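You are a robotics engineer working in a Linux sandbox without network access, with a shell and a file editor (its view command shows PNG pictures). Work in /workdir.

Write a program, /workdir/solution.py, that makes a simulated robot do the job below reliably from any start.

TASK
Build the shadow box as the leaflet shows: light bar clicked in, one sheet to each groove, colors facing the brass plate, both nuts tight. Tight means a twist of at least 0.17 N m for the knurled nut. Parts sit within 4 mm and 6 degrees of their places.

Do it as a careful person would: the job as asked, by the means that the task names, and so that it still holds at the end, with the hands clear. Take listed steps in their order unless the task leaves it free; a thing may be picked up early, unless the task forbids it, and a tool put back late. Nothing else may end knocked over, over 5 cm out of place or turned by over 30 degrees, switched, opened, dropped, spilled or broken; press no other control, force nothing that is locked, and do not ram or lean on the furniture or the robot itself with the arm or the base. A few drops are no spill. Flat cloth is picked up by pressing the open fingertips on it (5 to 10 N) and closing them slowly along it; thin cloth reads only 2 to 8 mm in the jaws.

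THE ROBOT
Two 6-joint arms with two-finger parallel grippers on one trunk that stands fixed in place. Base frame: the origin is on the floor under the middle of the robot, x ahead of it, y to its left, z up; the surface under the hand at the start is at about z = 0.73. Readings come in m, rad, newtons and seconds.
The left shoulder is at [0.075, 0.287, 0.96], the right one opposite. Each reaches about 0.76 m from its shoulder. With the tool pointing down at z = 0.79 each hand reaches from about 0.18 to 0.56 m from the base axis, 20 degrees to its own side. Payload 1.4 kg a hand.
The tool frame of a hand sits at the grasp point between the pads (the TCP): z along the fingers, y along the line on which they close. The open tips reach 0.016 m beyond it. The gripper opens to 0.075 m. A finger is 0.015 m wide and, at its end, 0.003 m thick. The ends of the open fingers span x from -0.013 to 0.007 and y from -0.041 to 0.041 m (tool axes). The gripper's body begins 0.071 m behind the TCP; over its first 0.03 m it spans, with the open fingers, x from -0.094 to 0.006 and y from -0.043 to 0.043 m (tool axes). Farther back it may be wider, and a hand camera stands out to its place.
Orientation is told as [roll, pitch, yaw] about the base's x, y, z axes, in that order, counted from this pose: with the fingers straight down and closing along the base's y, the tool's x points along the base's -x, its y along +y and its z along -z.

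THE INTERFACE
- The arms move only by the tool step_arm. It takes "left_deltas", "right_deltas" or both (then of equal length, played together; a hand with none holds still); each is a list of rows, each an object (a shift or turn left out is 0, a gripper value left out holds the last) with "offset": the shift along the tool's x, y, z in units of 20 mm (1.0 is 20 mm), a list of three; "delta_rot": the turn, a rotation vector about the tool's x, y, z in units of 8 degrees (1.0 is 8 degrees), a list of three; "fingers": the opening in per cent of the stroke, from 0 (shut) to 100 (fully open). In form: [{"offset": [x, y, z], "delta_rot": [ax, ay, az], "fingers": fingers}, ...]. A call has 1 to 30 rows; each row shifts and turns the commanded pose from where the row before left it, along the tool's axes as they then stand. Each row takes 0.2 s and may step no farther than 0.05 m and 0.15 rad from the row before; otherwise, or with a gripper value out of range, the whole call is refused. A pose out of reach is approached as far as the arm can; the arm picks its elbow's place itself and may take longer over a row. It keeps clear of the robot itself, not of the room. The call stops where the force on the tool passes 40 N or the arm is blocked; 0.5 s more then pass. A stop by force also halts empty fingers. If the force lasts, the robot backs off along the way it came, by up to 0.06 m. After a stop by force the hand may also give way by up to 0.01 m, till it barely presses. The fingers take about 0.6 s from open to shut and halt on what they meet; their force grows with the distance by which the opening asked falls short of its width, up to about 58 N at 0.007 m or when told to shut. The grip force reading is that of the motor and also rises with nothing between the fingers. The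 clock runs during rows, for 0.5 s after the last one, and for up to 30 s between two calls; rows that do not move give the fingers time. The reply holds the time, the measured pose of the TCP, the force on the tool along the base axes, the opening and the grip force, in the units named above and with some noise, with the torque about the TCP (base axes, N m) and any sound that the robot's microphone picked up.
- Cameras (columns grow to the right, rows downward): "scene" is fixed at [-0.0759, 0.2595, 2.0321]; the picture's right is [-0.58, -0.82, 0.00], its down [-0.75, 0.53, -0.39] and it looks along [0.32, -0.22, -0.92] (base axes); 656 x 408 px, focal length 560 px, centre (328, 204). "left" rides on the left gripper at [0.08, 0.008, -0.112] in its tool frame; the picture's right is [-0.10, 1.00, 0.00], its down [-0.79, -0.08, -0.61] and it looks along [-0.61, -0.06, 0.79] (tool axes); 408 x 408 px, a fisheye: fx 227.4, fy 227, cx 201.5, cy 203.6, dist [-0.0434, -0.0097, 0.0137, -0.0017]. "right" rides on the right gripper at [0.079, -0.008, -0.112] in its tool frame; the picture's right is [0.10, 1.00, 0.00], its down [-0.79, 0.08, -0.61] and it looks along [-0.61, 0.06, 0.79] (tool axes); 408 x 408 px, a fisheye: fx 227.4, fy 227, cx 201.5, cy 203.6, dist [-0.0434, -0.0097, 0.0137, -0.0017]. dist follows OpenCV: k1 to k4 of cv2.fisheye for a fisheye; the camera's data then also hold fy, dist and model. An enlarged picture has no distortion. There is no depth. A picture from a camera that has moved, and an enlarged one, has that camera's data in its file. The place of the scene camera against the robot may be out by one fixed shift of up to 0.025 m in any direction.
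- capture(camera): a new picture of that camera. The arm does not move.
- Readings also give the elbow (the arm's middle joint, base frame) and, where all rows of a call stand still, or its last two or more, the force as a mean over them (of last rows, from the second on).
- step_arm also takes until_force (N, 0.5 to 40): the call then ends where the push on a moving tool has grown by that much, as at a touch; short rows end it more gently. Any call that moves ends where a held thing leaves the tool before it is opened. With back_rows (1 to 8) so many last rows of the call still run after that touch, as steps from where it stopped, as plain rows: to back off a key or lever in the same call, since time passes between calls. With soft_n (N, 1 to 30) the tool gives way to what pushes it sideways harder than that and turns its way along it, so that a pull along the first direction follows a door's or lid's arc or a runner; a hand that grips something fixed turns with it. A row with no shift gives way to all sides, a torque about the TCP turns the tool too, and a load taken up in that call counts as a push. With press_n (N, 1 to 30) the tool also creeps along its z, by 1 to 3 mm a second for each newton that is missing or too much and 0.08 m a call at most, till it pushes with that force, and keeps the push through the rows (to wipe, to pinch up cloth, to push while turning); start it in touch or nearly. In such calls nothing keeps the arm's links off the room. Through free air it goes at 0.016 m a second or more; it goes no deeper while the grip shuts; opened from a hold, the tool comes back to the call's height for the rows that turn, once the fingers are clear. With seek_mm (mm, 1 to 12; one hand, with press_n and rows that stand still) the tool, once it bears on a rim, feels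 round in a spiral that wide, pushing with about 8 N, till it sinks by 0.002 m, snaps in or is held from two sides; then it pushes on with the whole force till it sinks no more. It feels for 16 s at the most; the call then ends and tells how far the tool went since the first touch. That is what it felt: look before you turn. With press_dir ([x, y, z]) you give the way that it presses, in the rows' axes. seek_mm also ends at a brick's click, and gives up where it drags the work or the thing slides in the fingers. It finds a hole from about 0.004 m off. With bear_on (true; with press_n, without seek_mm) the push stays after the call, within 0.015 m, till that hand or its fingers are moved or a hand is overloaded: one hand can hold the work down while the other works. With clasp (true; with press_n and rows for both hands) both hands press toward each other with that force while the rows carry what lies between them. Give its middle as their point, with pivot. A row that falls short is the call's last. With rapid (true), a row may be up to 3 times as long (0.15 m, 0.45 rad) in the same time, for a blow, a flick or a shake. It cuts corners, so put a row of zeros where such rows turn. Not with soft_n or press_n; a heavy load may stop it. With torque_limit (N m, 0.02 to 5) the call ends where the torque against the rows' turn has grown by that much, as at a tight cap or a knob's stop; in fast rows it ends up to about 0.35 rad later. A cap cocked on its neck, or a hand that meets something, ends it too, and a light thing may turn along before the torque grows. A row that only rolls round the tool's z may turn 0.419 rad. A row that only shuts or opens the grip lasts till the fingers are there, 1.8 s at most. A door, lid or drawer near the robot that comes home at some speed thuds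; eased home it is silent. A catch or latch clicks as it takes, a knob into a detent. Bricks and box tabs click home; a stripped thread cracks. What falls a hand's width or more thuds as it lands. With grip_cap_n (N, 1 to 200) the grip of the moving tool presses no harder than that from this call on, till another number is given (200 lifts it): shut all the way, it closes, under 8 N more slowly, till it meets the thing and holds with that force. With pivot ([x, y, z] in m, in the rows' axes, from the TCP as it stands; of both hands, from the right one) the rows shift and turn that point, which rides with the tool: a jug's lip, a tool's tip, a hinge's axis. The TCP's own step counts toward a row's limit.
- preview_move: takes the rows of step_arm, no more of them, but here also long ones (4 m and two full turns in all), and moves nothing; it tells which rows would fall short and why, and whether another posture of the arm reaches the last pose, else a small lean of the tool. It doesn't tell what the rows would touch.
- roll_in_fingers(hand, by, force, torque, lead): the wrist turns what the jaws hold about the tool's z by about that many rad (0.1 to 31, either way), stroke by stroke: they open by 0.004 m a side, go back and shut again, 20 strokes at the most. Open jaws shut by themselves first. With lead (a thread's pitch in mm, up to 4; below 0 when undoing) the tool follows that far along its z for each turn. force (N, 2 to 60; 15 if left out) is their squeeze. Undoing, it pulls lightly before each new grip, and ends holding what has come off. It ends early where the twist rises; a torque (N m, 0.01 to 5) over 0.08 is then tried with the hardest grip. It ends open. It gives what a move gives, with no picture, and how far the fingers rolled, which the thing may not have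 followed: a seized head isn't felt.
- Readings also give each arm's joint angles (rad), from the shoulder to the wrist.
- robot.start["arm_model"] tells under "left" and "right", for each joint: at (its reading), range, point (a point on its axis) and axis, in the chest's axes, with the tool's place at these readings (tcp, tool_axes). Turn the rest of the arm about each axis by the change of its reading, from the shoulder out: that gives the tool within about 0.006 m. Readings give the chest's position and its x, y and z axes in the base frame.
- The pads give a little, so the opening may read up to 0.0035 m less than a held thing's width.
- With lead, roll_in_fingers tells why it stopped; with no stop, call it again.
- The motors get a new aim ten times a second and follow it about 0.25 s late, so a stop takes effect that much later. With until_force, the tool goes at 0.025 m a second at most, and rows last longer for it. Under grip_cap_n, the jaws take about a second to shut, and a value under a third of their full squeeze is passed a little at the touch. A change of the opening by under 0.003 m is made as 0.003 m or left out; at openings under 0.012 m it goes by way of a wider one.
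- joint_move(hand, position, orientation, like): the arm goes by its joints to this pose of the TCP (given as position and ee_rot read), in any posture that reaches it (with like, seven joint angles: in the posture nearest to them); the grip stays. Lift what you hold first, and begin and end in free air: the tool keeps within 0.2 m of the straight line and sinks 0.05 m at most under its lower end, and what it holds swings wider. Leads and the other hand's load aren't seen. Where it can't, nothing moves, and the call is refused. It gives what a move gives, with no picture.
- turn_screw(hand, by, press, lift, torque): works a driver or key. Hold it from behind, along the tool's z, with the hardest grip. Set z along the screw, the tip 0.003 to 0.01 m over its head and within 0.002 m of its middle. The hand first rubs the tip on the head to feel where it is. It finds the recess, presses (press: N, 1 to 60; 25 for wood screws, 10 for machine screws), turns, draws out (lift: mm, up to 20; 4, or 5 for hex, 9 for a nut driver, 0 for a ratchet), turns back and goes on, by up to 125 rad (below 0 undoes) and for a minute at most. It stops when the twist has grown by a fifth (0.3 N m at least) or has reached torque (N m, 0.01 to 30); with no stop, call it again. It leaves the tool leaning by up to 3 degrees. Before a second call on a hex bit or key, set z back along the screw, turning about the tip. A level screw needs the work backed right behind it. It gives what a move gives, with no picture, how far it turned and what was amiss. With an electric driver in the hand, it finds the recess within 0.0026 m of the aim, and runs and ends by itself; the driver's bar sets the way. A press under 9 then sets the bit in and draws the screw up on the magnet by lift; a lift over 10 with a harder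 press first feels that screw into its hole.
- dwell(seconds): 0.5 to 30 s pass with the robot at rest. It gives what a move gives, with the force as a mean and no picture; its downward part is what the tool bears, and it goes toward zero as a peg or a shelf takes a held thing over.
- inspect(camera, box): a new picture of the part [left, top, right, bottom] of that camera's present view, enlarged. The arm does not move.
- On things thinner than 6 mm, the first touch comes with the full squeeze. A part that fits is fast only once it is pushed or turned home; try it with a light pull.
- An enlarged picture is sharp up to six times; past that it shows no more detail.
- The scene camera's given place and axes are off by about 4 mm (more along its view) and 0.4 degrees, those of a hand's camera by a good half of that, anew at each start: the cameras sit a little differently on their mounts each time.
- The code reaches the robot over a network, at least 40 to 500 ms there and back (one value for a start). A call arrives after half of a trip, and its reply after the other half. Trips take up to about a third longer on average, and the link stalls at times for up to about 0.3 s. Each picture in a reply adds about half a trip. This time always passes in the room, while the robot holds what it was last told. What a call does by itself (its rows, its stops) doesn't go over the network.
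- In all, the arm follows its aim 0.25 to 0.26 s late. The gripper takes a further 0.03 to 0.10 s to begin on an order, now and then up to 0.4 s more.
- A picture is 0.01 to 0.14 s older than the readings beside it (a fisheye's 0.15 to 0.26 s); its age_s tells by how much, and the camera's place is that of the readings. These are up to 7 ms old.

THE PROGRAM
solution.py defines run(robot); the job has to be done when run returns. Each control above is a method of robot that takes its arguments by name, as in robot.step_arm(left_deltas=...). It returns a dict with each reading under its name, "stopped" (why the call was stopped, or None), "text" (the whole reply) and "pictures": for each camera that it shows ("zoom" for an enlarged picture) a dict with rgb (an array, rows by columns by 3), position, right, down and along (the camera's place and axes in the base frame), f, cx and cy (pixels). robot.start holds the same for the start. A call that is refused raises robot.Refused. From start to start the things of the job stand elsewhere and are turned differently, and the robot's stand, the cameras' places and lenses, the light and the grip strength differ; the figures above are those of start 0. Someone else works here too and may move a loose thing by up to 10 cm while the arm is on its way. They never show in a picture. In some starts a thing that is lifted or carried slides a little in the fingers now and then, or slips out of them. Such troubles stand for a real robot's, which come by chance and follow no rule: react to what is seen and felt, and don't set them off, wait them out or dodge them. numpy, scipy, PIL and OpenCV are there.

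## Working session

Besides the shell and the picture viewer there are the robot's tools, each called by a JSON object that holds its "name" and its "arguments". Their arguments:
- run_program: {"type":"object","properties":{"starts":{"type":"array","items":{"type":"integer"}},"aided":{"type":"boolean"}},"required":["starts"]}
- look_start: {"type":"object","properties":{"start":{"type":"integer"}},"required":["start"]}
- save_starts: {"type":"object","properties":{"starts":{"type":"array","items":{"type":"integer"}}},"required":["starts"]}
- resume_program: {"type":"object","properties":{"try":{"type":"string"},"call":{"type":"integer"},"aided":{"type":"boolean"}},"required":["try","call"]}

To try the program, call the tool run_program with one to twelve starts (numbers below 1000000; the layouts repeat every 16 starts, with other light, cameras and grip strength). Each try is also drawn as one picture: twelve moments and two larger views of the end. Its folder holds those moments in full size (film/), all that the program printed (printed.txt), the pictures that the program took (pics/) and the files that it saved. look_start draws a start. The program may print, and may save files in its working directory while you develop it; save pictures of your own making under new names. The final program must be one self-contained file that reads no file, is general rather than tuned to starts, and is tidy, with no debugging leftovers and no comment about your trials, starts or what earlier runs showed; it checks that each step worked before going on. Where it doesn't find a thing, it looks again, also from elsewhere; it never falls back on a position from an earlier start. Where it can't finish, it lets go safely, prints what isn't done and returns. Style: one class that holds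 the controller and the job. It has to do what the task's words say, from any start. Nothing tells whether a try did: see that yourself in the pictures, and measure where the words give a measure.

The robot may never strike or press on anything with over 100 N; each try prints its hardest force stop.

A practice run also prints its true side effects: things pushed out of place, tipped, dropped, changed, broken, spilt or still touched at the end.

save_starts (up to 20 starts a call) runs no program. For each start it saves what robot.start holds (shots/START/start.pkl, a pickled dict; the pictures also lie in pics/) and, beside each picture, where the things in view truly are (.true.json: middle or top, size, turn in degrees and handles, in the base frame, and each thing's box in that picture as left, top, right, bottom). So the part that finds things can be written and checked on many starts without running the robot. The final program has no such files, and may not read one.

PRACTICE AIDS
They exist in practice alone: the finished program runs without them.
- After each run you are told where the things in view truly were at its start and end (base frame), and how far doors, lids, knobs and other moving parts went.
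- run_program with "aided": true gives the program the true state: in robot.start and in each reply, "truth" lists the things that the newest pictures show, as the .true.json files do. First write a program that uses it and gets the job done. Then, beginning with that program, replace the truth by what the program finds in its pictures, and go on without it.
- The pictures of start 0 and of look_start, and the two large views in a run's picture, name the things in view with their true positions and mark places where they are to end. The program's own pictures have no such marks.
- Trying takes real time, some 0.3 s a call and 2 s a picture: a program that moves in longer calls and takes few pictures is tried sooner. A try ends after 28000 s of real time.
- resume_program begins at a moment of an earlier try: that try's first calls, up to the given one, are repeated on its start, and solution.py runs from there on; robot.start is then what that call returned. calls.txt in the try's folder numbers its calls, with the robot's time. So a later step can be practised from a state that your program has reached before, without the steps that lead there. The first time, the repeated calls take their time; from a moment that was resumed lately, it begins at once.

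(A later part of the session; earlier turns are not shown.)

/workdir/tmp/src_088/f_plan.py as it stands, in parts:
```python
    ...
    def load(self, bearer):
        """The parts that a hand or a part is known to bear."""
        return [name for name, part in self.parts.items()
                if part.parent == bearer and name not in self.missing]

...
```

{"name": "run_program", "arguments": {"starts": [159,160,161,162,163,164,165,166,167,168,169,170]}}

```text
start 159: the program ran to its end; ended at 1580 s after 756 calls; force stops 0; side effects: none; picture: runs/088_start159/film.png
truly, at the start (base frame, m): shadow box plinth middle [0.366, -0.026, 0.813], turned -83.0 degrees; grooved side middle [0.285, 0.195, 0.801], turned -90.0 degrees; grooved side middle [0.435, 0.195, 0.801], turned -90.0 degrees; rabbit paper-cut middle [0.362, 0.328, 0.791], turned -90.0 degrees; cat paper-cut middle [0.486, 0.328, 0.791], turned -90.0 degrees; squirrel paper-cut middle [0.238, 0.328, 0.791], turned -90.0 degrees; fir paper-cut middle [0.424, 0.328, 0.791], turned -90.0 degrees; moon paper-cut middle [0.299, 0.328, 0.791], turned -90.0 degrees; front pane middle [0.434, -0.296, 0.791], turned -89.0 degrees; back board middle [0.484, -0.295, 0.791], turned -89.0 degrees; shadow box lid middle [0.271, -0.298, 0.753], turned -89.0 degrees; light bar middle [0.378, -0.297, 0.744], turned -89.0 degrees; knurled nut middle [0.395, -0.194, 0.742], turned 5.0 degrees; knurled nut middle [0.38, -0.398, 0.742], turned 91.0 degrees; woodwork tray middle [0.354, -0.297, 0.742], turned -89.0 degrees; paper-cut tray middle [0.36, 0.29, 0.742], turned -90.0 degrees
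truly, at the end (base frame, m): shadow box plinth middle [0.279, -0.003, 0.813], turned -93.0 degrees; grooved side middle [0.282, 0.075, 0.805], turned -93.0 degrees; grooved side middle [0.276, -0.081, 0.805], turned 87.0 degrees; rabbit paper-cut middle [0.251, -0.001, 0.813], turned -93.0 degrees; cat paper-cut middle [0.265, -0.001, 0.813], turned -93.0 degrees; squirrel paper-cut middle [0.28, -0.003, 0.813], turned -92.0 degrees; fir paper-cut middle [0.293, -0.005, 0.813], turned -92.0 degrees; moon paper-cut middle [0.307, -0.005, 0.813], turned -93.0 degrees; front pane middle [0.237, 0.0, 0.813], turned -92.0 degrees; shadow box lid middle [0.279, -0.003, 0.889], turned -93.0 degrees; knurled nut middle [0.283, 0.096, 0.89], turned -47.0 degrees; paper-cut tray middle [0.36, 0.29, 0.742], turned -90.0 degrees; woodwork tray middle [0.354, -0.297, 0.742], turned -89.0 degrees
The shadow box is built.

start 160: the program ran to its end; ended at 1648 s after 769 calls; force stops 0; side effects: none; picture: runs/088_start160/film.png
truly, at the start (base frame, m): shadow box plinth middle [0.324, -0.066, 0.813], turned -170.0 degrees; grooved side middle [0.235, 0.145, 0.801], turned -90.0 degrees; grooved side middle [0.385, 0.145, 0.801], turned -90.0 degrees; rabbit paper-cut middle [0.312, 0.278, 0.791], turned -90.0 degrees; cat paper-cut middle [0.436, 0.278, 0.791], turned -90.0 degrees; squirrel paper-cut middle [0.188, 0.278, 0.791], turned -90.0 degrees; fir paper-cut middle [0.374, 0.278, 0.791], turned -90.0 degrees; moon paper-cut middle [0.249, 0.278, 0.791], turned -90.0 degrees; front pane middle [0.385, -0.33, 0.791], turned -92.0 degrees; back board middle [0.433, -0.332, 0.791], turned -92.0 degrees; shadow box lid middle [0.222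, -0.324, 0.753], turned -92.0 degrees; light bar middle [0.329, -0.328, 0.744], turned -92.0 degrees; knurled nut middle [0.333, -0.227, 0.742], turned 88.0 degrees; knurled nut middle [0.326, -0.429, 0.742], turned 88.0 degrees; woodwork tray middle [0.305, -0.327, 0.742], turned -92.0 degrees; paper-cut tray middle [0.31, 0.24, 0.742], turned -90.0 degrees
truly, at the end (base frame, m): shadow box plinth middle [0.29, -0.022, 0.813], turned -89.0 degrees; grooved side middle [0.288, 0.056, 0.805], turned -89.0 degrees; grooved side middle [0.291, -0.1, 0.805], turned 91.0 degrees; rabbit paper-cut middle [0.261, -0.023, 0.813], turned -89.0 degrees; cat paper-cut middle [0.276, -0.024, 0.813], turned -89.0 degrees; squirrel paper-cut middle [0.289, -0.022, 0.813], turned -89.0 degrees; fir paper-cut middle [0.304, -0.022, 0.813], turned -89.0 degrees; moon paper-cut middle [0.318, -0.023, 0.813], turned -89.0 degrees; front pane middle [0.248, -0.021, 0.813], turned -89.0 degrees; shadow box lid middle [0.29, -0.022, 0.889], turned -89.0 degrees; knurled nut middle [0.291, -0.121, 0.89], turned 35.0 degrees; knurled nut middle [0.288, 0.077, 0.89], turned -12.0 degrees; woodwork tray middle [0.305, -0.327, 0.742], turned -92.0 degrees; paper-cut tray middle [0.335, 0.239, 0.742], turned -89.0 degrees
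The shadow box is built.

start 161: the program ran to its end; ended at 1483 s after 806 calls; force stops 0; side effects: none; picture: runs/088_start161/film.png
truly, at the start (base frame, m): shadow box plinth middle [0.403, -0.03, 0.813], turned 25.0 degrees; grooved side middle [0.332, 0.209, 0.801], turned -87.0 degrees; grooved side middle [0.482, 0.217, 0.801], turned -87.0 degrees; rabbit paper-cut middle [0.402, 0.346, 0.791], turned -87.0 degrees; cat paper-cut middle [0.526, 0.353, 0.791], turned -87.0 degrees; squirrel paper-cut middle [0.278, 0.339, 0.791], turned -87.0 degrees; fir paper-cut middle [0.464, 0.349, 0.791], turned -87.0 degrees; moon paper-cut middle [0.339, 0.343, 0.791], turned -87.0 degrees; front pane middle [0.486, -0.3, 0.791], turned -90.0 degrees; back board middle [0.536, -0.3, 0.791], turned -90.0 degrees; shadow box lid middle [0.327, -0.3, 0.753], turned -90.0 degrees; light bar middle [0.434, -0.3, 0.744], turned -90.0 degrees; knurled nut middle [0.473, -0.186, 0.742], turned -141.0 degrees; knurled nut middle [0.434, -0.401, 0.742], turned 90.0 degrees; woodwork tray middle [0.41, -0.3, 0.742], turned -90.0 degrees; paper-cut tray middle [0.402, 0.308, 0.742], turned -87.0 degrees
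truly, at the end (base frame, m): shadow box plinth middle [0.288, 0.006, 0.813], turned -90.0 degrees; grooved side middle [0.288, 0.084, 0.805], turned -90.0 degrees; grooved side middle [0.288, -0.072, 0.805], turned 90.0 degrees; shadow box lid middle [0.287, 0.007, 0.889], turned -90.0 degrees; knurled nut middle [0.287, 0.105, 0.89], turned 156.0 degrees; knurled nut middle [0.288, -0.093, 0.89], turned -3.0 degrees; paper-cut tray middle [0.402, 0.308, 0.742], turned -87.0 degrees; woodwork tray middle [0.41, -0.3, 0.742], turned -90.0 degrees
Setback: the right nut is not where it was.
The shadow box is built.

start 162: the program ran to its end; ended at 1475 s after 791 calls; force stops 0; side effects: none; picture: runs/088_start162/film.png
truly, at the start (base frame, m): shadow box plinth middle [0.332, -0.071, 0.813], turned -37.0 degrees; grooved side middle [0.285, 0.145, 0.801], turned -90.0 degrees; grooved side middle [0.435, 0.145, 0.801], turned -90.0 degrees; rabbit paper-cut middle [0.362, 0.278, 0.791], turned -90.0 degrees; cat paper-cut middle [0.486, 0.278, 0.791], turned -90.0 degrees; squirrel paper-cut middle [0.238, 0.278, 0.791], turned -90.0 degrees; fir paper-cut middle [0.424, 0.278, 0.791], turned -90.0 degrees; moon paper-cut middle [0.299, 0.278, 0.791], turned -90.0 degrees; front pane middle [0.431, -0.354, 0.791], turned -89.0 degrees; back board middle [0.481, -0.353, 0.791], turned -89.0 degrees; shadow box lid middle [0.272, -0.356, 0.753], turned -89.0 degrees; light bar middle [0.379, -0.355, 0.744], turned -89.0 degrees; knurled nut middle [0.44, -0.239, 0.742], turned 106.0 degrees; knurled nut middle [0.373, -0.256, 0.742], turned -40.0 degrees; woodwork tray middle [0.355, -0.355, 0.742], turned -89.0 degrees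; paper-cut tray middle [0.36, 0.24, 0.742], turned -90.0 degrees
truly, at the end (base frame, m): shadow box plinth middle [0.286, -0.033, 0.813], turned -92.0 degrees; grooved side middle [0.288, 0.045, 0.805], turned -92.0 degrees; grooved side middle [0.284, -0.111, 0.805], turned 88.0 degrees; rabbit paper-cut middle [0.258, -0.033, 0.813], turned -92.0 degrees; front pane middle [0.244, -0.032, 0.813], turned -92.0 degrees; shadow box lid middle [0.286, -0.034, 0.889], turned -92.0 degrees; knurled nut middle [0.289, 0.066, 0.89], turned 37.0 degrees; knurled nut middle [0.283, -0.132, 0.89], turned -75.0 degrees; woodwork tray middle [0.355, -0.355, 0.742], turned -89.0 degrees; paper-cut tray middle [0.36, 0.24, 0.742], turned -90.0 degrees
Setback: the right arm has stopped: stopped in row 6 (right hand): the held thing left the tool; the commanded pose is now the measured one.
The shadow box is built.

start 163: the program ran to its end; ended at 1857 s after 828 calls; force stops 0; side effects: none; picture: runs/088_start163/film.png
truly, at the start (base frame, m): shadow box plinth middle [0.367, -0.042, 0.813], turned 25.0 degrees; grooved side middle [0.335, 0.145, 0.801], turned -90.0 degrees; grooved side middle [0.485, 0.145, 0.801], turned -90.0 degrees; rabbit paper-cut middle [0.412, 0.278, 0.791], turned -90.0 degrees; cat paper-cut middle [0.536, 0.278, 0.791], turned -90.0 degrees; squirrel paper-cut middle [0.288, 0.278, 0.791], turned -90.0 degrees; fir paper-cut middle [0.474, 0.278, 0.791], turned -90.0 degrees; moon paper-cut middle [0.349, 0.278, 0.791], turned -90.0 degrees; front pane middle [0.489, -0.35, 0.791], turned -90.0 degrees; back board middle [0.539, -0.35, 0.791], turned -90.0 degrees; shadow box lid middle [0.327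, -0.35, 0.753], turned -90.0 degrees; light bar middle [0.434, -0.35, 0.744], turned -90.0 degrees; knurled nut middle [0.503, -0.236, 0.742], turned -97.0 degrees; knurled nut middle [0.434, -0.451, 0.742], turned 90.0 degrees; woodwork tray middle [0.41, -0.35, 0.742], turned -90.0 degrees; paper-cut tray middle [0.41, 0.24, 0.742], turned -90.0 degrees
truly, at the end (base frame, m): shadow box plinth middle [0.289, -0.033, 0.813], turned -90.0 degrees; grooved side middle [0.289, 0.045, 0.805], turned -90.0 degrees; grooved side middle [0.289, -0.111, 0.805], turned 90.0 degrees; rabbit paper-cut middle [0.261, -0.035, 0.813], turned -90.0 degrees; front pane middle [0.247, -0.033, 0.813], turned -90.0 degrees; shadow box lid middle [0.29, -0.034, 0.889], turned -90.0 degrees; knurled nut middle [0.29, 0.066, 0.89], turned 166.0 degrees; knurled nut middle [0.289, -0.132, 0.89], turned 74.0 degrees; woodwork tray middle [0.41, -0.35, 0.742], turned -90.0 degrees; paper-cut tray middle [0.41, 0.24, 0.742], turned -90.0 degrees
Setback: the right nut is not where it was.
The shadow box is built.

start 164: the program ran to its end; ended at 1932 s after 841 calls; force stops 0; side effects: none; picture: runs/088_start164/film.png
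truly, at the start (base frame, m): shadow box plinth middle [0.405, 0.001, 0.813], turned 42.0 degrees; grooved side middle [0.385, 0.195, 0.801], turned -90.0 degrees; grooved side middle [0.535, 0.195, 0.801], turned -90.0 degrees; rabbit paper-cut middle [0.462, 0.328, 0.791], turned -90.0 degrees; cat paper-cut middle [0.586, 0.328, 0.791], turned -90.0 degrees; squirrel paper-cut middle [0.338, 0.328, 0.791], turned -90.0 degrees; fir paper-cut middle [0.524, 0.328, 0.791], turned -90.0 degrees; moon paper-cut middle [0.399, 0.328, 0.791], turned -90.0 degrees; front pane middle [0.536, -0.3, 0.791], turned -90.0 degrees; back board middle [0.586, -0.3, 0.791], turned -90.0 degrees; shadow box lid middle [0.377, -0.3, 0.753], turned -90.0 degrees; light bar middle [0.484, -0.3, 0.744], turned -90.0 degrees; knurled nut middle [0.499, -0.186, 0.742], turned -105.0 degrees; knurled nut middle [0.484, -0.401, 0.742], turned 90.0 degrees; paper-cut tray middle [0.46, 0.29, 0.742], turned -90.0 degrees; woodwork tray middle [0.46, -0.3, 0.742], turned -90.0 degrees
truly, at the end (base frame, m): shadow box plinth middle [0.329, -0.004, 0.813], turned -90.0 degrees; grooved side middle [0.33, 0.074, 0.805], turned -90.0 degrees; grooved side middle [0.329, -0.083, 0.805], turned 90.0 degrees; rabbit paper-cut middle [0.301, -0.003, 0.813], turned -90.0 degrees; cat paper-cut middle [0.315, -0.006, 0.813], turned -90.0 degrees; squirrel paper-cut middle [0.329, -0.004, 0.813], turned -90.0 degrees; fir paper-cut middle [0.343, -0.004, 0.813], turned -90.0 degrees; moon paper-cut middle [0.358, -0.005, 0.813], turned -90.0 degrees; front pane middle [0.287, -0.004, 0.813], turned -90.0 degrees; back board middle [0.371, -0.006, 0.813], turned -90.0 degrees; shadow box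 lid middle [0.33, -0.005, 0.889], turned -90.0 degrees; knurled nut middle [0.33, 0.095, 0.89], turned -53.0 degrees; knurled nut middle [0.329, -0.103, 0.89], turned 25.0 degrees; paper-cut tray middle [0.457, 0.288, 0.742], turned -91.0 degrees; woodwork tray middle [0.455, -0.3, 0.742], turned -90.0 degrees
The shadow box is built.

start 165: the program ran to its end; ended at 1481 s after 754 calls; force stops 0; side effects: none; picture: runs/088_start165/film.png
truly, at the start (base frame, m): shadow box plinth middle [0.32, -0.131, 0.813], turned -32.0 degrees; grooved side middle [0.285, 0.095, 0.801], turned -90.0 degrees; grooved side middle [0.435, 0.095, 0.801], turned -90.0 degrees; rabbit paper-cut middle [0.362, 0.228, 0.791], turned -90.0 degrees; cat paper-cut middle [0.486, 0.228, 0.791], turned -90.0 degrees; squirrel paper-cut middle [0.238, 0.228, 0.791], turned -90.0 degrees; fir paper-cut middle [0.424, 0.228, 0.791], turned -90.0 degrees; moon paper-cut middle [0.299, 0.228, 0.791], turned -90.0 degrees; front pane middle [0.436, -0.4, 0.791], turned -90.0 degrees; back board middle [0.486, -0.4, 0.791], turned -90.0 degrees; shadow box lid middle [0.277, -0.4, 0.753], turned -90.0 degrees; light bar middle [0.384, -0.4, 0.744], turned -90.0 degrees; knurled nut middle [0.384, -0.299, 0.742], turned 90.0 degrees; knurled nut middle [0.375, -0.514, 0.742], turned 14.0 degrees; woodwork tray middle [0.36, -0.4, 0.742], turned -90.0 degrees; paper-cut tray middle [0.36, 0.19, 0.742], turned -90.0 degrees
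truly, at the end (base frame, m): shadow box plinth middle [0.282, -0.084, 0.813], turned -88.0 degrees; grooved side middle [0.28, -0.006, 0.805], turned -88.0 degrees; grooved side middle [0.285, -0.162, 0.805], turned 92.0 degrees; rabbit paper-cut middle [0.254, -0.083, 0.813], turned -88.0 degrees; cat paper-cut middle [0.269, -0.083, 0.813], turned -88.0 degrees; squirrel paper-cut middle [0.283, -0.085, 0.813], turned -88.0 degrees; fir paper-cut middle [0.296, -0.084, 0.813], turned -88.0 degrees; moon paper-cut middle [0.31, -0.084, 0.813], turned -88.0 degrees; front pane middle [0.24, -0.086, 0.813], turned -88.0 degrees; shadow box lid middle [0.283, -0.084, 0.889], turned -88.0 degrees; knurled nut middle [0.279, 0.015, 0.89], turned -23.0 degrees; knurled nut middle [0.285, -0.182, 0.89], turned 100.0 degrees; woodwork tray middle [0.36, -0.4, 0.742], turned -90.0 degrees; paper-cut tray middle [0.36, 0.19, 0.742], turned -90.0 degrees
The shadow box is built.

start 166: the program ran to its end; ended at 1454 s after 748 calls; force stops 0; side effects: none; picture: runs/088_start166/film.png
truly, at the start (base frame, m): shadow box plinth middle [0.401, 0.011, 0.813], turned -28.0 degrees; grooved side middle [0.335, 0.195, 0.801], turned -90.0 degrees; grooved side middle [0.485, 0.195, 0.801], turned -90.0 degrees; rabbit paper-cut middle [0.412, 0.328, 0.791], turned -90.0 degrees; cat paper-cut middle [0.536, 0.328, 0.791], turned -90.0 degrees; squirrel paper-cut middle [0.288, 0.328, 0.791], turned -90.0 degrees; fir paper-cut middle [0.474, 0.328, 0.791], turned -90.0 degrees; moon paper-cut middle [0.349, 0.328, 0.791], turned -90.0 degrees; front pane middle [0.487, -0.3, 0.791], turned -89.0 degrees; back board middle [0.537, -0.299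, 0.791], turned -89.0 degrees; shadow box lid middle [0.324, -0.304, 0.753], turned -89.0 degrees; light bar middle [0.431, -0.302, 0.744], turned -89.0 degrees; knurled nut middle [0.469, -0.193, 0.742], turned -141.0 degrees; knurled nut middle [0.433, -0.403, 0.742], turned 91.0 degrees; woodwork tray middle [0.407, -0.302, 0.742], turned -89.0 degrees; paper-cut tray middle [0.41, 0.29, 0.742], turned -90.0 degrees
truly, at the end (base frame, m): shadow box plinth middle [0.296, 0.002, 0.813], turned -89.0 degrees; grooved side middle [0.294, 0.08, 0.805], turned -88.0 degrees; grooved side middle [0.299, -0.076, 0.805], turned 91.0 degrees; rabbit paper-cut middle [0.269, 0.001, 0.813], turned -88.0 degrees; cat paper-cut middle [0.283, 0.002, 0.813], turned -88.0 degrees; squirrel paper-cut middle [0.296, 0.003, 0.813], turned -88.0 degrees; fir paper-cut middle [0.311, 0.002, 0.813], turned -88.0 degrees; moon paper-cut middle [0.325, 0.003, 0.813], turned -88.0 degrees; front pane middle [0.254, 0.002, 0.813], turned -88.0 degrees; shadow box lid middle [0.297, 0.002, 0.889], turned -88.0 degrees; knurled nut middle [0.294, 0.101, 0.89], turned -161.0 degrees; woodwork tray middle [0.407, -0.302, 0.742], turned -89.0 degrees; paper-cut tray middle [0.41, 0.29, 0.742], turned -90.0 degrees
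The shadow box is built.

start 167: the program ran to its end; ended at 1710 s after 885 calls; force stops 0; side effects: none; picture: runs/088_start167/film.png
truly, at the start (base frame, m): shadow box plinth middle [0.451, -0.071, 0.813], turned 87.0 degrees; grooved side middle [0.331, 0.113, 0.801], turned -86.0 degrees; grooved side middle [0.481, 0.123, 0.801], turned -86.0 degrees; rabbit paper-cut middle [0.399, 0.251, 0.791], turned -86.0 degrees; cat paper-cut middle [0.523, 0.259, 0.791], turned -86.0 degrees; squirrel paper-cut middle [0.275, 0.242, 0.791], turned -86.0 degrees; fir paper-cut middle [0.461, 0.255, 0.791], turned -86.0 degrees; moon paper-cut middle [0.336, 0.246, 0.791], turned -86.0 degrees; front pane middle [0.489, -0.4, 0.791], turned -90.0 degrees; back board middle [0.539, -0.4, 0.791], turned -90.0 degrees; shadow box lid middle [0.327, -0.4, 0.753], turned -90.0 degrees; light bar middle [0.434, -0.4, 0.744], turned -90.0 degrees; knurled nut middle [0.529, -0.293, 0.742], turned 24.0 degrees; knurled nut middle [0.464, -0.299, 0.742], turned 4.0 degrees; woodwork tray middle [0.41, -0.4, 0.742], turned -90.0 degrees; paper-cut tray middle [0.399, 0.213, 0.742], turned -86.0 degrees
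truly, at the end (base frame, m): shadow box plinth middle [0.286, -0.068, 0.813], turned -89.0 degrees; grooved side middle [0.285, 0.01, 0.805], turned -89.0 degrees; grooved side middle [0.287, -0.146, 0.805], turned 91.0 degrees; rabbit paper-cut middle [0.258, -0.07, 0.813], turned -89.0 degrees; cat paper-cut middle [0.272, -0.069, 0.813], turned -89.0 degrees; squirrel paper-cut middle [0.286, -0.068, 0.813], turned -89.0 degrees; fir paper-cut middle [0.299, -0.067, 0.813], turned -89.0 degrees; moon paper-cut middle [0.314, -0.07, 0.813], turned -89.0 degrees; front pane middle [0.244, -0.067, 0.813], turned -89.0 degrees; shadow box lid middle [0.286, -0.068, 0.889], turned -89.0 degrees; knurled nut middle [0.284, 0.031, 0.89], turned -57.0 degrees; knurled nut middle [0.287, -0.167, 0.89], turned -52.0 degrees; woodwork tray middle [0.41, -0.4, 0.742], turned -90.0 degrees; paper-cut tray middle [0.399, 0.213, 0.742], turned -86.0 degrees
Setback: the left side is not where it was.
Setback: the left nut is not seen on its rod.
The shadow box is built.

start 168: the program ran to its end; ended at 1695 s after 901 calls; force stops 0; side effects: none; picture: runs/088_start168/film.png
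truly, at the start (base frame, m): shadow box plinth middle [0.328, -0.025, 0.813], turned 76.0 degrees; grooved side middle [0.28, 0.162, 0.801], turned -89.0 degrees; grooved side middle [0.43, 0.164, 0.801], turned -89.0 degrees; rabbit paper-cut middle [0.355, 0.296, 0.791], turned -89.0 degrees; cat paper-cut middle [0.479, 0.298, 0.791], turned -89.0 degrees; squirrel paper-cut middle [0.226, 0.294, 0.791], turned -89.0 degrees; fir paper-cut middle [0.417, 0.297, 0.791], turned -89.0 degrees; moon paper-cut middle [0.292, 0.295, 0.791], turned -89.0 degrees; front pane middle [0.439, -0.35, 0.791], turned -90.0 degrees; back board middle [0.489, -0.35, 0.791], turned -90.0 degrees; shadow box lid middle [0.277, -0.35, 0.753], turned -90.0 degrees; light bar middle [0.384, -0.35, 0.744], turned -90.0 degrees; knurled nut middle [0.384, -0.249, 0.742], turned 90.0 degrees; knurled nut middle [0.455, -0.456, 0.742], turned 55.0 degrees; woodwork tray middle [0.36, -0.35, 0.742], turned -90.0 degrees; paper-cut tray middle [0.353, 0.258, 0.742], turned -89.0 degrees
truly, at the end (base frame, m): shadow box plinth middle [0.296, -0.023, 0.813], turned -91.0 degrees; grooved side middle [0.297, 0.055, 0.805], turned -91.0 degrees; grooved side middle [0.294, -0.101, 0.805], turned 89.0 degrees; front pane middle [0.254, -0.022, 0.813], turned -91.0 degrees; shadow box lid middle [0.296, -0.024, 0.889], turned -91.0 degrees; knurled nut middle [0.298, 0.076, 0.89], turned 2.0 degrees; woodwork tray middle [0.36, -0.35, 0.742], turned -90.0 degrees; paper-cut tray middle [0.353, 0.258, 0.742], turned -89.0 degrees
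Setback: the front pane is not where it was.
Setback: the left nut is not where it was.
The shadow box is built.

start 169: the program ran to its end; ended at 1991 s after 942 calls; force stops 0; side effects: none; picture: runs/088_start169/film.png
truly, at the start (base frame, m): shadow box plinth middle [0.303, 0.01, 0.813], turned -6.0 degrees; grooved side middle [0.235, 0.195, 0.801], turned -90.0 degrees; grooved side middle [0.385, 0.195, 0.801], turned -90.0 degrees; rabbit paper-cut middle [0.312, 0.328, 0.791], turned -90.0 degrees; cat paper-cut middle [0.436, 0.328, 0.791], turned -90.0 degrees; squirrel paper-cut middle [0.188, 0.328, 0.791], turned -90.0 degrees; fir paper-cut middle [0.374, 0.328, 0.791], turned -90.0 degrees; moon paper-cut middle [0.249, 0.328, 0.791], turned -90.0 degrees; front pane middle [0.385, -0.288, 0.791], turned -90.0 degrees; back board middle [0.435, -0.289, 0.791], turned -90.0 degrees; shadow box lid middle [0.222, -0.287, 0.753], turned -90.0 degrees; light bar middle [0.315, -0.265, 0.739], turned 87.0 degrees; knurled nut middle [0.431, -0.402, 0.742], turned -17.0 degrees; knurled nut middle [0.328, -0.389, 0.742], turned 90.0 degrees; woodwork tray middle [0.305, -0.288, 0.742], turned -90.0 degrees; paper-cut tray middle [0.31, 0.29, 0.742], turned -90.0 degrees
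truly, at the end (base frame, m): shadow box plinth middle [0.28, 0.002, 0.813], turned -89.0 degrees; grooved side middle [0.28, -0.076, 0.805], turned 91.0 degrees; front pane middle [0.237, 0.002, 0.813], turned -89.0 degrees; shadow box lid middle [0.28, 0.001, 0.889], turned -89.0 degrees; knurled nut middle [0.278, 0.101, 0.89], turned 90.0 degrees; knurled nut middle [0.281, -0.097, 0.89], turned 35.0 degrees; woodwork tray middle [0.305, -0.288, 0.742], turned -90.0 degrees; paper-cut tray middle [0.332, 0.288, 0.742], turned -89.0 degrees
Setback: the right arm does not reach there.
Setback: the right arm has stopped: stopped in row 9 (right hand): the held thing left the tool; the commanded pose is now the measured one.
The shadow box is built.

start 170: the program ran to its end; ended at 1733 s after 910 calls; force stops 0; side effects: none; picture: runs/088_start170/film.png
truly, at the start (base frame, m): shadow box plinth middle [0.48, -0.045, 0.813], turned 77.0 degrees; grooved side middle [0.385, 0.145, 0.801], turned -90.0 degrees; grooved side middle [0.535, 0.145, 0.801], turned -90.0 degrees; rabbit paper-cut middle [0.462, 0.278, 0.791], turned -90.0 degrees; cat paper-cut middle [0.586, 0.278, 0.791], turned -90.0 degrees; squirrel paper-cut middle [0.338, 0.278, 0.791], turned -90.0 degrees; fir paper-cut middle [0.524, 0.278, 0.791], turned -90.0 degrees; moon paper-cut middle [0.399, 0.278, 0.791], turned -90.0 degrees; front pane middle [0.539, -0.35, 0.791], turned -90.0 degrees; back board middle [0.589, -0.35, 0.791], turned -90.0 degrees; shadow box lid middle [0.377, -0.35, 0.753], turned -90.0 degrees; light bar middle [0.484, -0.35, 0.744], turned -90.0 degrees; knurled nut middle [0.559, -0.242, 0.742], turned -30.0 degrees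; knurled nut middle [0.484, -0.451, 0.742], turned 90.0 degrees; woodwork tray middle [0.46, -0.35, 0.742], turned -90.0 degrees; paper-cut tray middle [0.46, 0.24, 0.742], turned -90.0 degrees
truly, at the end (base frame, m): shadow box plinth middle [0.331, -0.031, 0.813], turned -90.0 degrees; grooved side middle [0.331, 0.047, 0.805], turned -90.0 degrees; grooved side middle [0.33, -0.109, 0.805], turned 90.0 degrees; rabbit paper-cut middle [0.303, -0.031, 0.813], turned -90.0 degrees; cat paper-cut middle [0.317, -0.032, 0.813], turned -90.0 degrees; squirrel paper-cut middle [0.331, -0.03, 0.813], turned -90.0 degrees; fir paper-cut middle [0.345, -0.032, 0.813], turned -90.0 degrees; moon paper-cut middle [0.359, -0.031, 0.813], turned -90.0 degrees; front pane middle [0.289, -0.032, 0.813], turned -90.0 degrees; back board middle [0.372, -0.032, 0.813], turned -90.0 degrees; shadow box lid middle [0.331, -0.032, 0.889], turned -90.0 degrees; knurled nut middle [0.331, 0.068, 0.89], turned -145.0 degrees; knurled nut middle [0.33, -0.13, 0.89], turned 26.0 degrees; woodwork tray middle [0.429, -0.353, 0.742], turned -90.0 degrees; paper-cut tray middle [0.459, 0.235, 0.742], turned -91.0 degrees
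The shadow box is built.
```

```bash
cd /workdir && cat tmp/endcheck.py; echo ------; cat tmp/ec2.py; echo -----; cat tmp/moves.py; echo ----; cat tmp/seq.py; ls runs/088_start161 runs/088_start161/film; ls runs/088_start161/pics | wc -l; tail -5 runs/088_start161/calls.txt | cut -c1-300
```

```text
import sys,glob,json,numpy as np,cv2
P={112:(.299,-.027),113:(.286,.004),114:(.286,-.032),115:(.289,-.032),116:(.329,-.003),117:(.277,-.082),118:(.299,.002),119:(.287,-.068),120:(.297,-.025),121:(.28,.001),122:(.331,-.031),123:(.326,.029)}
def pics(s):
    out=[]
    for f in sorted(glob.glob(f'runs/070_start{s}/pics/*_zoom.json'),key=lambda f:int(f.split('/')[-1].split('_')[0])):
        d=json.load(open(f));out.append((f[:-4]+'png',np.array(d['position']),np.array(d['along']),d))
    return out
def miss(p,t):
    v=t-p[1];return np.linalg.norm(v-p[2]*(v@p[2])),np.linalg.norm(v)
def tile(p,label,n=300):
    im=cv2.resize(cv2.imread(p[0]),(n,n),interpolation=cv2.INTER_AREA)
    cv2.putText(im,label+' #'+p[0].split('/')[-1].split('_')[0],(3,14),0,.45,(0,255,255),1);return im
rows=[]
for s in map(int,sys.argv[1:]):
    ps=pics(s);x,y=P[s];row=[]
    at=[k for k,p in enumerate(ps) if miss(p,np.array([x,y,.83]))[0]<.07]
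    nut={sg:[k for k,p in enumerate(ps) if miss(p,np.array([x,y+sg*.099,.89]))[0]<.03 and miss(p,np.array([x,y+sg*.099,.89]))[1]<.19] for sg in(-1,1)}
    # the last long run of pictures of the right tray before the nuts is the fetching of the lid
    tray=[k for k,p in enumerate(ps) if (p[1]+p[2]*(.76-p[1][2])/p[2][2])[1]<y-.2 and .3*len(ps)<k]
    groups=np.split(tray,np.flatnonzero(np.diff(tray)>6)+1)
    print(s,len(ps),[(int(g[0]),int(g[-1])) for g in groups if len(g)])
    rows.append((s,ps,at,nut,groups))
import pickle;pickle.dump(rows,open('tmp/ec.pkl','wb'))
------
import pickle,numpy as np,cv2,sys
rows=pickle.load(open('tmp/ec.pkl','rb'))
def tile(p,label,n):
    im=cv2.resize(cv2.imread(p[0]),(n,n),interpolation=cv2.INTER_AREA)
    cv2.putText(im,label,(3,14),0,.45,(0,255,255),1);return im
def grid(t,c):
    t=t+[t[0]*0]*(-len(t)%c);cv2.imwrite('tmp/m.png',np.vstack([np.hstack(t[k:k+c]) for k in range(0,len(t),c)]))
if sys.argv[1]=='nuts':
    grid([tile(ps[nut[sg][-1]],'%d %s %d/%d'%(s,'R' if sg<0 else 'L',nut[sg][-1],len(ps)),250) for s,ps,at,nut,g in rows for sg in(-1,1)],6)
elif sys.argv[1]=='seq':
    s,ps,*_=[r for r in rows if r[0]==int(sys.argv[2])][0]
    grid([tile(ps[k],str(k),170) for k in range(int(sys.argv[3]),int(sys.argv[4]))],9)
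else:
    d={r[0]:r[1] for r in rows}
    grid([tile(d[int(a.split(':')[0])][int(a.split(':')[1])],a,int(sys.argv[2])) for a in sys.argv[4:]],int(sys.argv[3]))
-----
import glob,cv2,numpy as np,json,sys
d,a,b,n,c=sys.argv[1],*map(int,sys.argv[2:6])
fs=sorted(glob.glob(f'runs/{d.replace("_","_start")}/pics/*_zoom.png'),key=lambda f:int(f.split('/')[-1].split('_')[0]))
t=[];last=None;cnt=0
for k,f in enumerate(fs):
    p=np.array(json.load(open(f[:-3]+'json'))['position'])
    if last is None or np.linalg.norm(p-last)>.003: cnt=0
    cnt+=1;last=p
    if cnt<=1:t.append((k,f))
print(len(fs),len(t));out=[]
for k,f in t[a:b or None]:
    im=cv2.resize(cv2.imread(f),(n,n),interpolation=cv2.INTER_AREA);cv2.putText(im,'%d #%s'%(k,f.split('/')[-1][:-9]),(3,14),0,.45,(0,255,255),1);out.append(im)
out=out+[out[0]*0]*(-len(out)%c);cv2.imwrite('tmp/m.png',np.vstack([np.hstack(out[k:k+c]) for k in range(0,len(out),c)]))
----
import sys,glob,cv2,numpy as np
d,a,b,n,c=sys.argv[1],*map(int,sys.argv[2:6])
fs=sorted(glob.glob(f'runs/{d.replace("_","_start")}/pics/*.png'),key=lambda f:int(f.split('/')[-1].split('_')[0]))
fs=[f for f in fs if 'zoom' in f]
print(len(fs))
t=[]
for f in fs[a:b or None]:
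    im=cv2.resize(cv2.imread(f),(n,n),interpolation=cv2.INTER_AREA);cv2.putText(im,f.split('/')[-1][:-9],(3,14),0,.45,(0,255,255),1);t.append(im)
t=t+[t[0]*0]*(-len(t)%c);cv2.imwrite('tmp/m.png',np.vstack([np.hstack(t[k:k+c]) for k in range(0,len(t),c)]))
runs/088_start161:
calls.txt
film
film.png
pics
printed.txt
solution.py

runs/088_start161/film:
00_0s.png
01_47s.png
02_86s.png
03_147s.png
04_238s.png
05_339s.png
06_524s.png
07_685s.png
08_848s.png
09_1057s.png
10_1235s.png
11_1483s.png
422
802 1473.6 s step_arm
803 1474.6 s step_arm
804 1475.5 s step_arm
805 1477.7 s step_arm
806 1483.2 s step_arm
```

View /workdir/runs/088_start161/film.png

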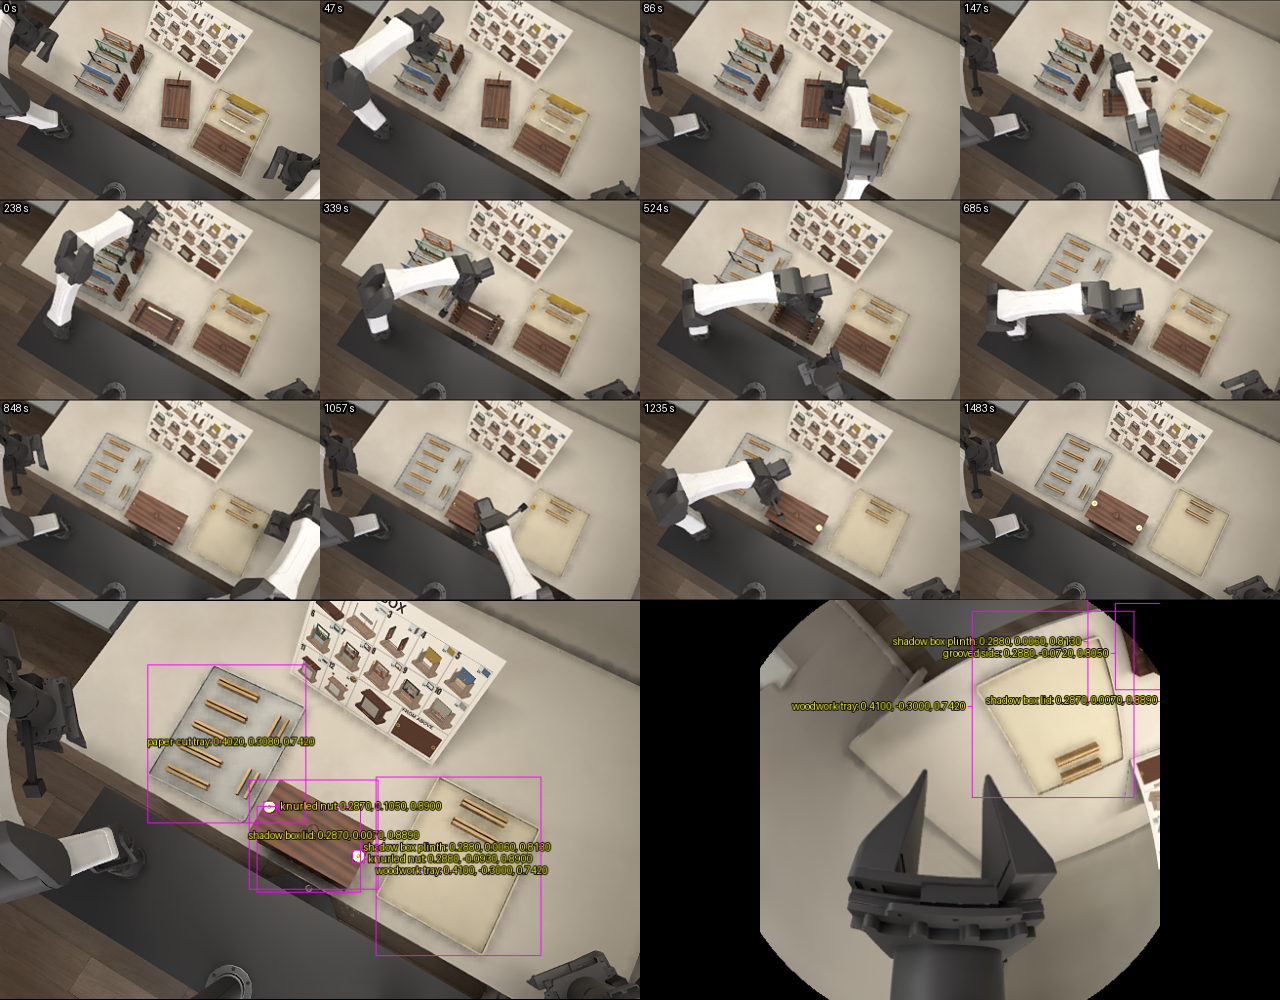

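```bash
cd /workdir && sed -e 's/^P=.*/P={159:(.279,-.003),160:(.29,-.022),161:(.288,.006),162:(.286,-.033),163:(.289,-.033),164:(.329,-.004),165:(.282,-.084),166:(.296,.002),167:(.286,-.068),168:(.296,-.023),169:(.28,.002),170:(.331,-.031)}/' -e 's/070_start/088_start/' tmp/endcheck.py > tmp/endcheck88.py && python3 tmp/endcheck88.py 159 160 161 162 163 164 165 166 167 168 169 170 && python3 tmp/ec2.py nuts
```

```text
159 187 [(58, 62), (78, 94), (101, 103), (110, 112), (119, 121), (128, 151)]
160 186 [(56, 58), (77, 93), (100, 102), (109, 111), (118, 120), (127, 148), (163, 164)]
161 202 [(62, 68), (84, 100), (107, 109), (116, 118), (125, 127), (134, 163)]
162 195 [(60, 64), (80, 105), (112, 114), (121, 123), (130, 159)]
163 213 [(65, 75), (91, 116), (123, 125), (132, 134), (141, 174)]
164 201 [(61, 67), (86, 102), (109, 111), (118, 120), (127, 129), (136, 159), (172, 172), (198, 200)]
165 186 [(56, 60), (76, 92), (100, 102), (109, 111), (118, 120), (127, 150), (164, 164)]
166 185 [(56, 60), (76, 92), (99, 101), (108, 110), (117, 119), (126, 149)]
167 212 [(68, 78), (92, 124), (131, 133), (140, 169), (182, 183)]
168 236 [(71, 73), (82, 90), (107, 123), (130, 132), (139, 141), (148, 150), (157, 185), (198, 211), (218, 218)]
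169 266 [(85, 91), (110, 126), (133, 135), (142, 144), (151, 153), (160, 183), (196, 239)]
170 242 [(73, 78), (89, 109), (130, 164), (171, 173), (180, 203)]
```

View /workdir/tmp/m.png

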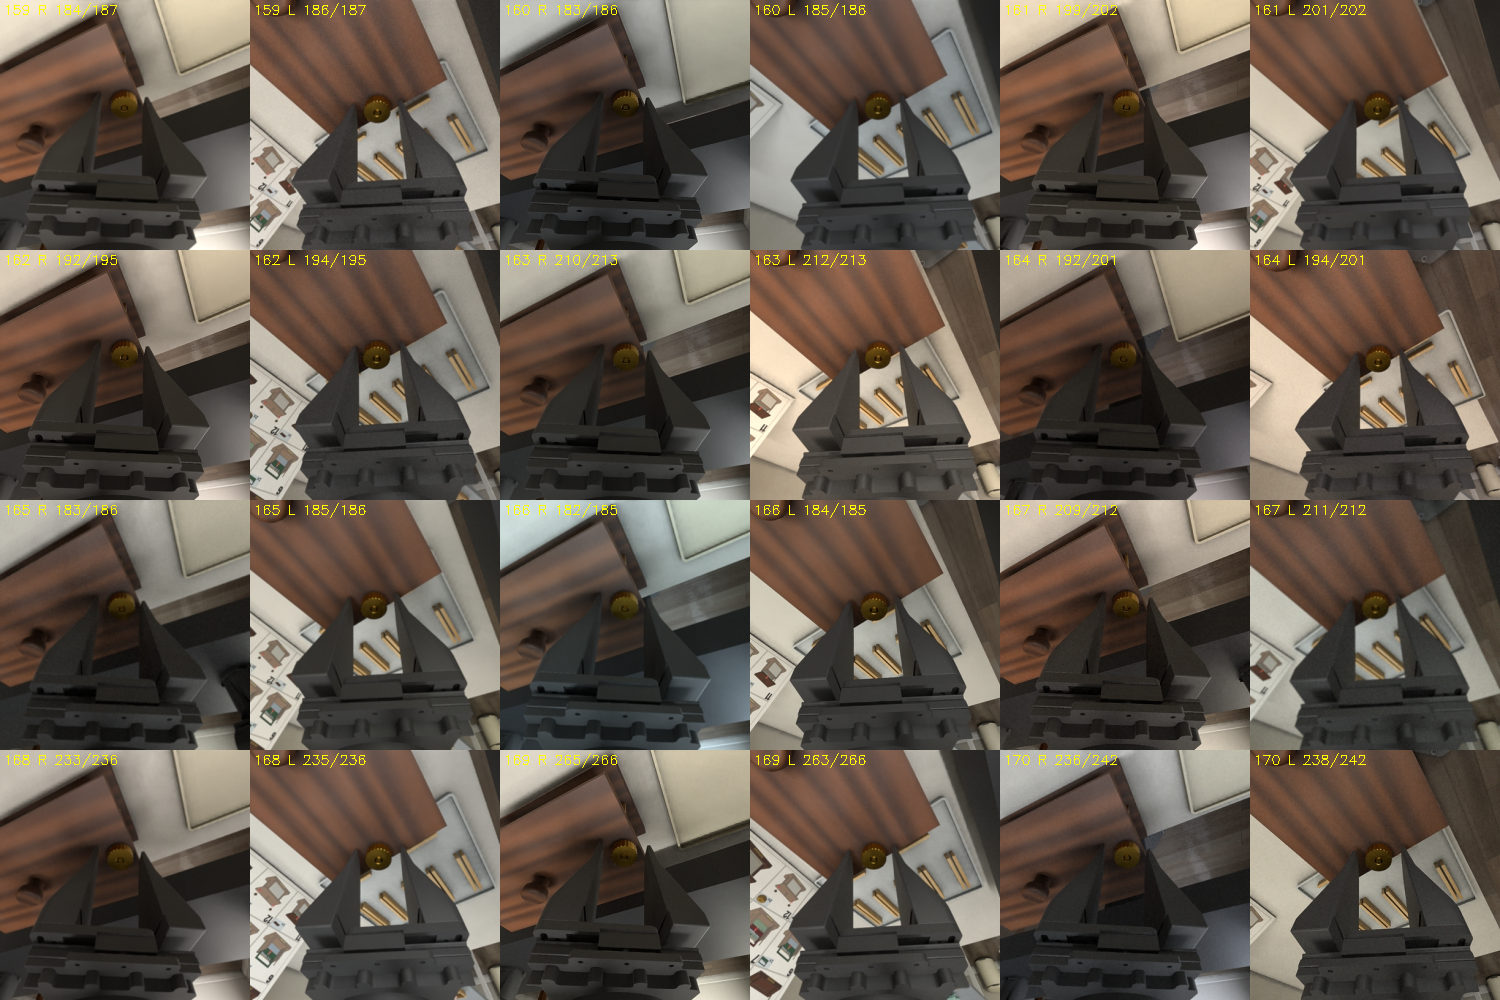

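```bash
cd /workdir && python3 tmp/ec2.py seq 161 130 157
```

```text
(no output)
```

View /workdir/tmp/m.png

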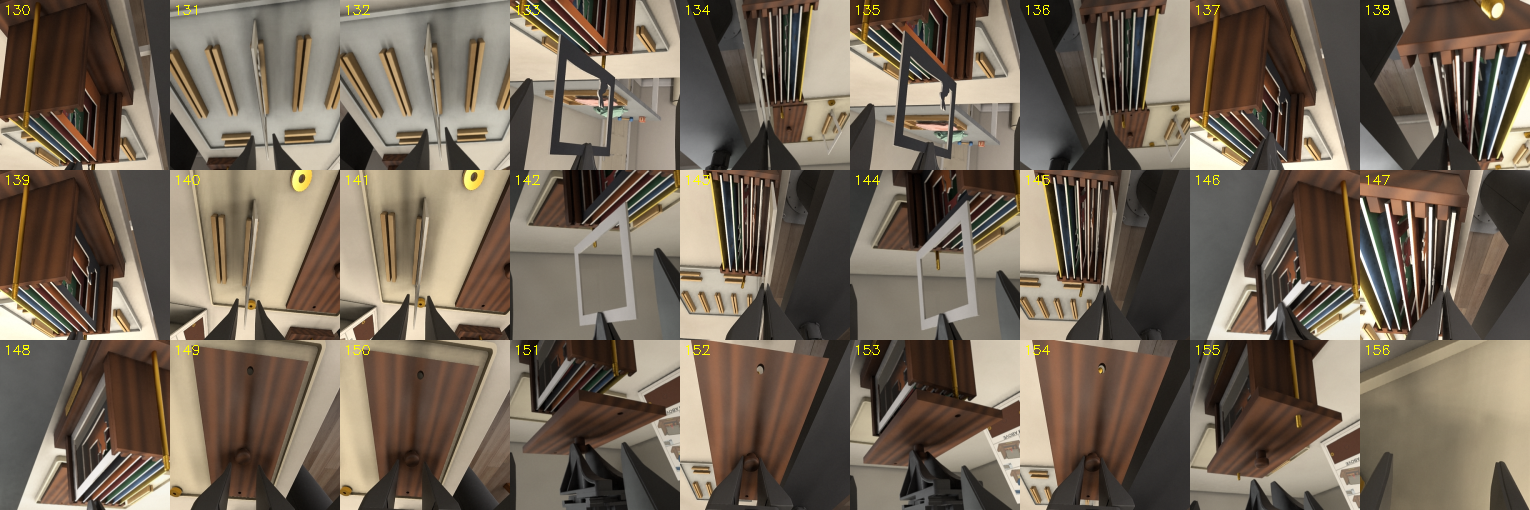

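```bash
cd /workdir && cat > tmp/ec3.py <<'E'
import pickle,numpy as np,cv2,sys
rows=pickle.load(open('tmp/ec.pkl','rb'))
P={159:(.279,-.003),160:(.29,-.022),161:(.288,.006),162:(.286,-.033),163:(.289,-.033),164:(.329,-.004),165:(.282,-.084),166:(.296,.002),167:(.286,-.068),168:(.296,-.023),169:(.28,.002),170:(.331,-.031)}
out=[]
for s,ps,at,nut,g in rows:
    x,y=P[s]
    # the lid is fetched by two pictures from right of the box, followed by pictures over the box
    right=[k for k,p in enumerate(ps) if p[1][1]<y-.17 and p[2][2]<-.55 and (p[1]+p[2]*(.76-p[1][2])/p[2][2])[1]<y-.17 and k>.55*len(ps)]
    gs=[q for q in np.split(right,np.flatnonzero(np.diff(right)>1)+1) if len(q)>=2]
    print(s,[(int(q[0]),int(q[-1])) for q in gs])
E
python3 tmp/ec3.py
```

```text
159 [(143, 144), (150, 151), (163, 164)]
160 [(133, 134), (142, 143), (149, 150), (163, 164)]
161 [(149, 150), (156, 163)]
162 [(136, 137), (145, 150), (157, 159), (172, 173)]
163 [(156, 157), (163, 174), (189, 190)]
164 [(151, 152), (158, 159), (198, 200)]
165 [(133, 134), (142, 143), (149, 150), (163, 164)]
166 [(141, 142), (148, 149)]
167 [(152, 153), (161, 162), (168, 169), (182, 183)]
168 [(163, 164), (166, 167), (176, 178), (184, 185), (198, 211)]
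169 [(175, 176), (182, 183), (196, 239)]
170 [(186, 187), (195, 196), (202, 203), (216, 217)]
```

```bash
cd /workdir && python3 tmp/ec2.py pick 380 4 159:142 160:141 161:148 162:144 163:155 164:150 165:141 166:140 167:160 168:175 169:174 170:194
```

```text
(no output)
```

View /workdir/tmp/m.png

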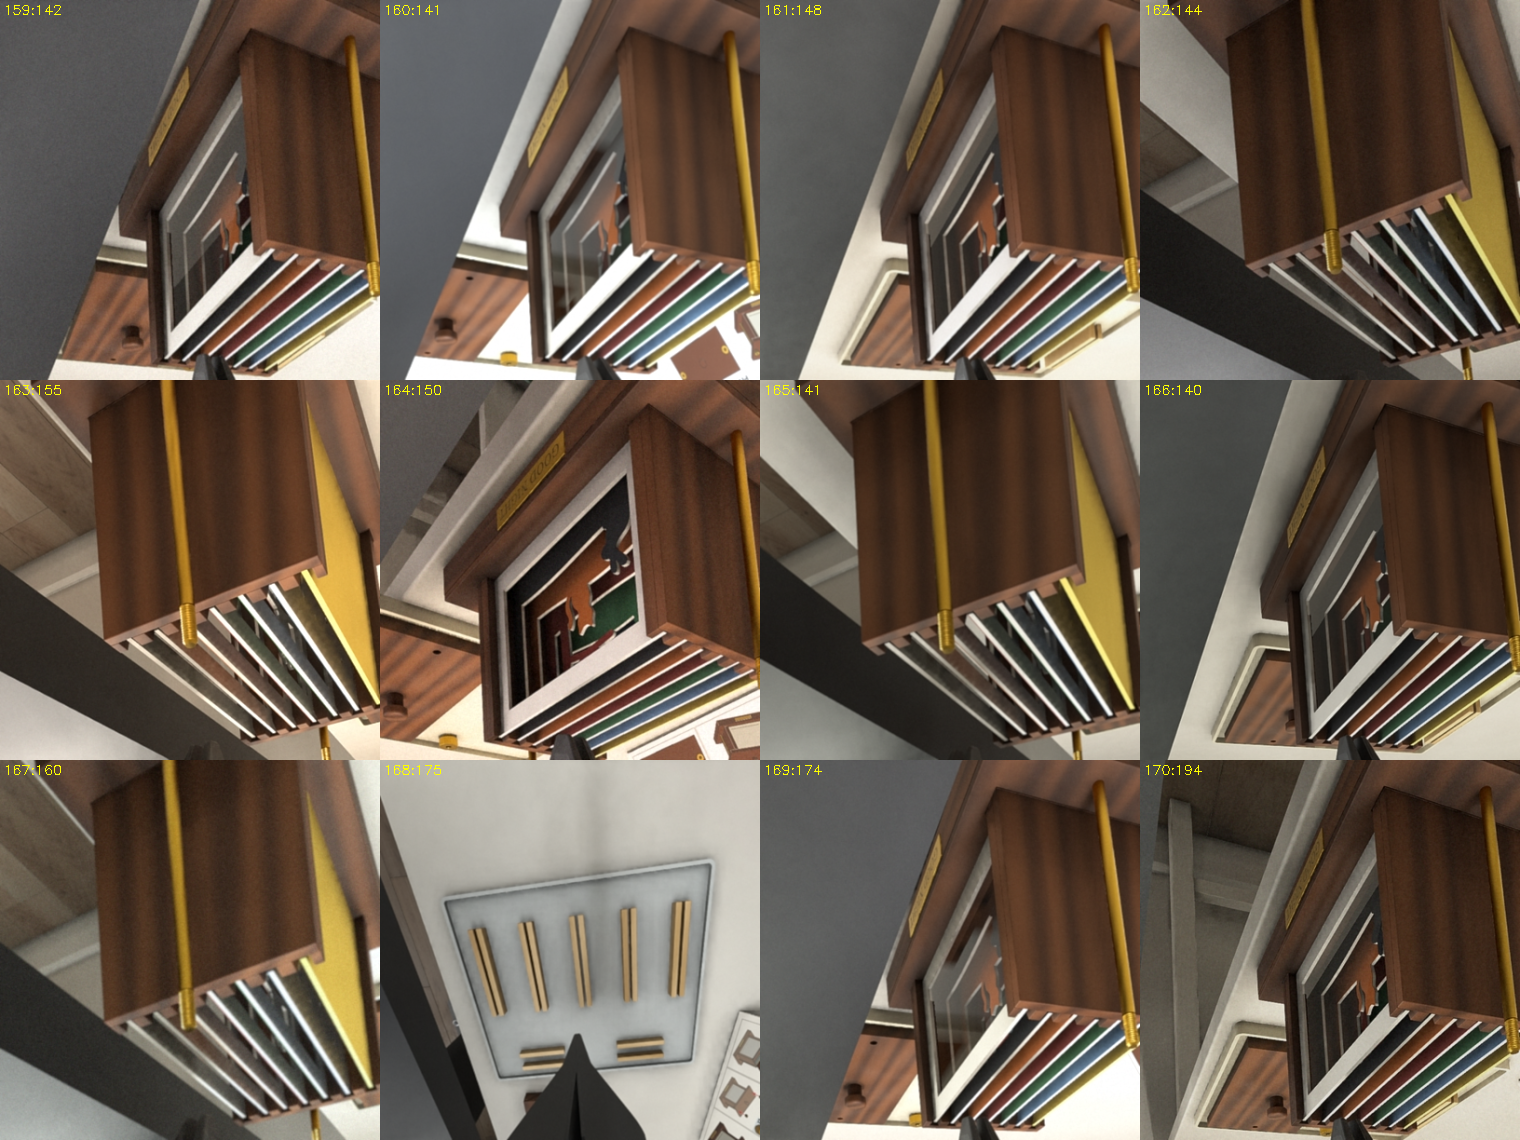

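```bash
cd /workdir && python3 tmp/ec2.py pick 300 5 162:143 163:154 165:140 167:159 168:173 162:135 163:146 165:132 167:151 168:172 162:133 163:144 165:130 167:149 168:174
```

```text
(no output)
```

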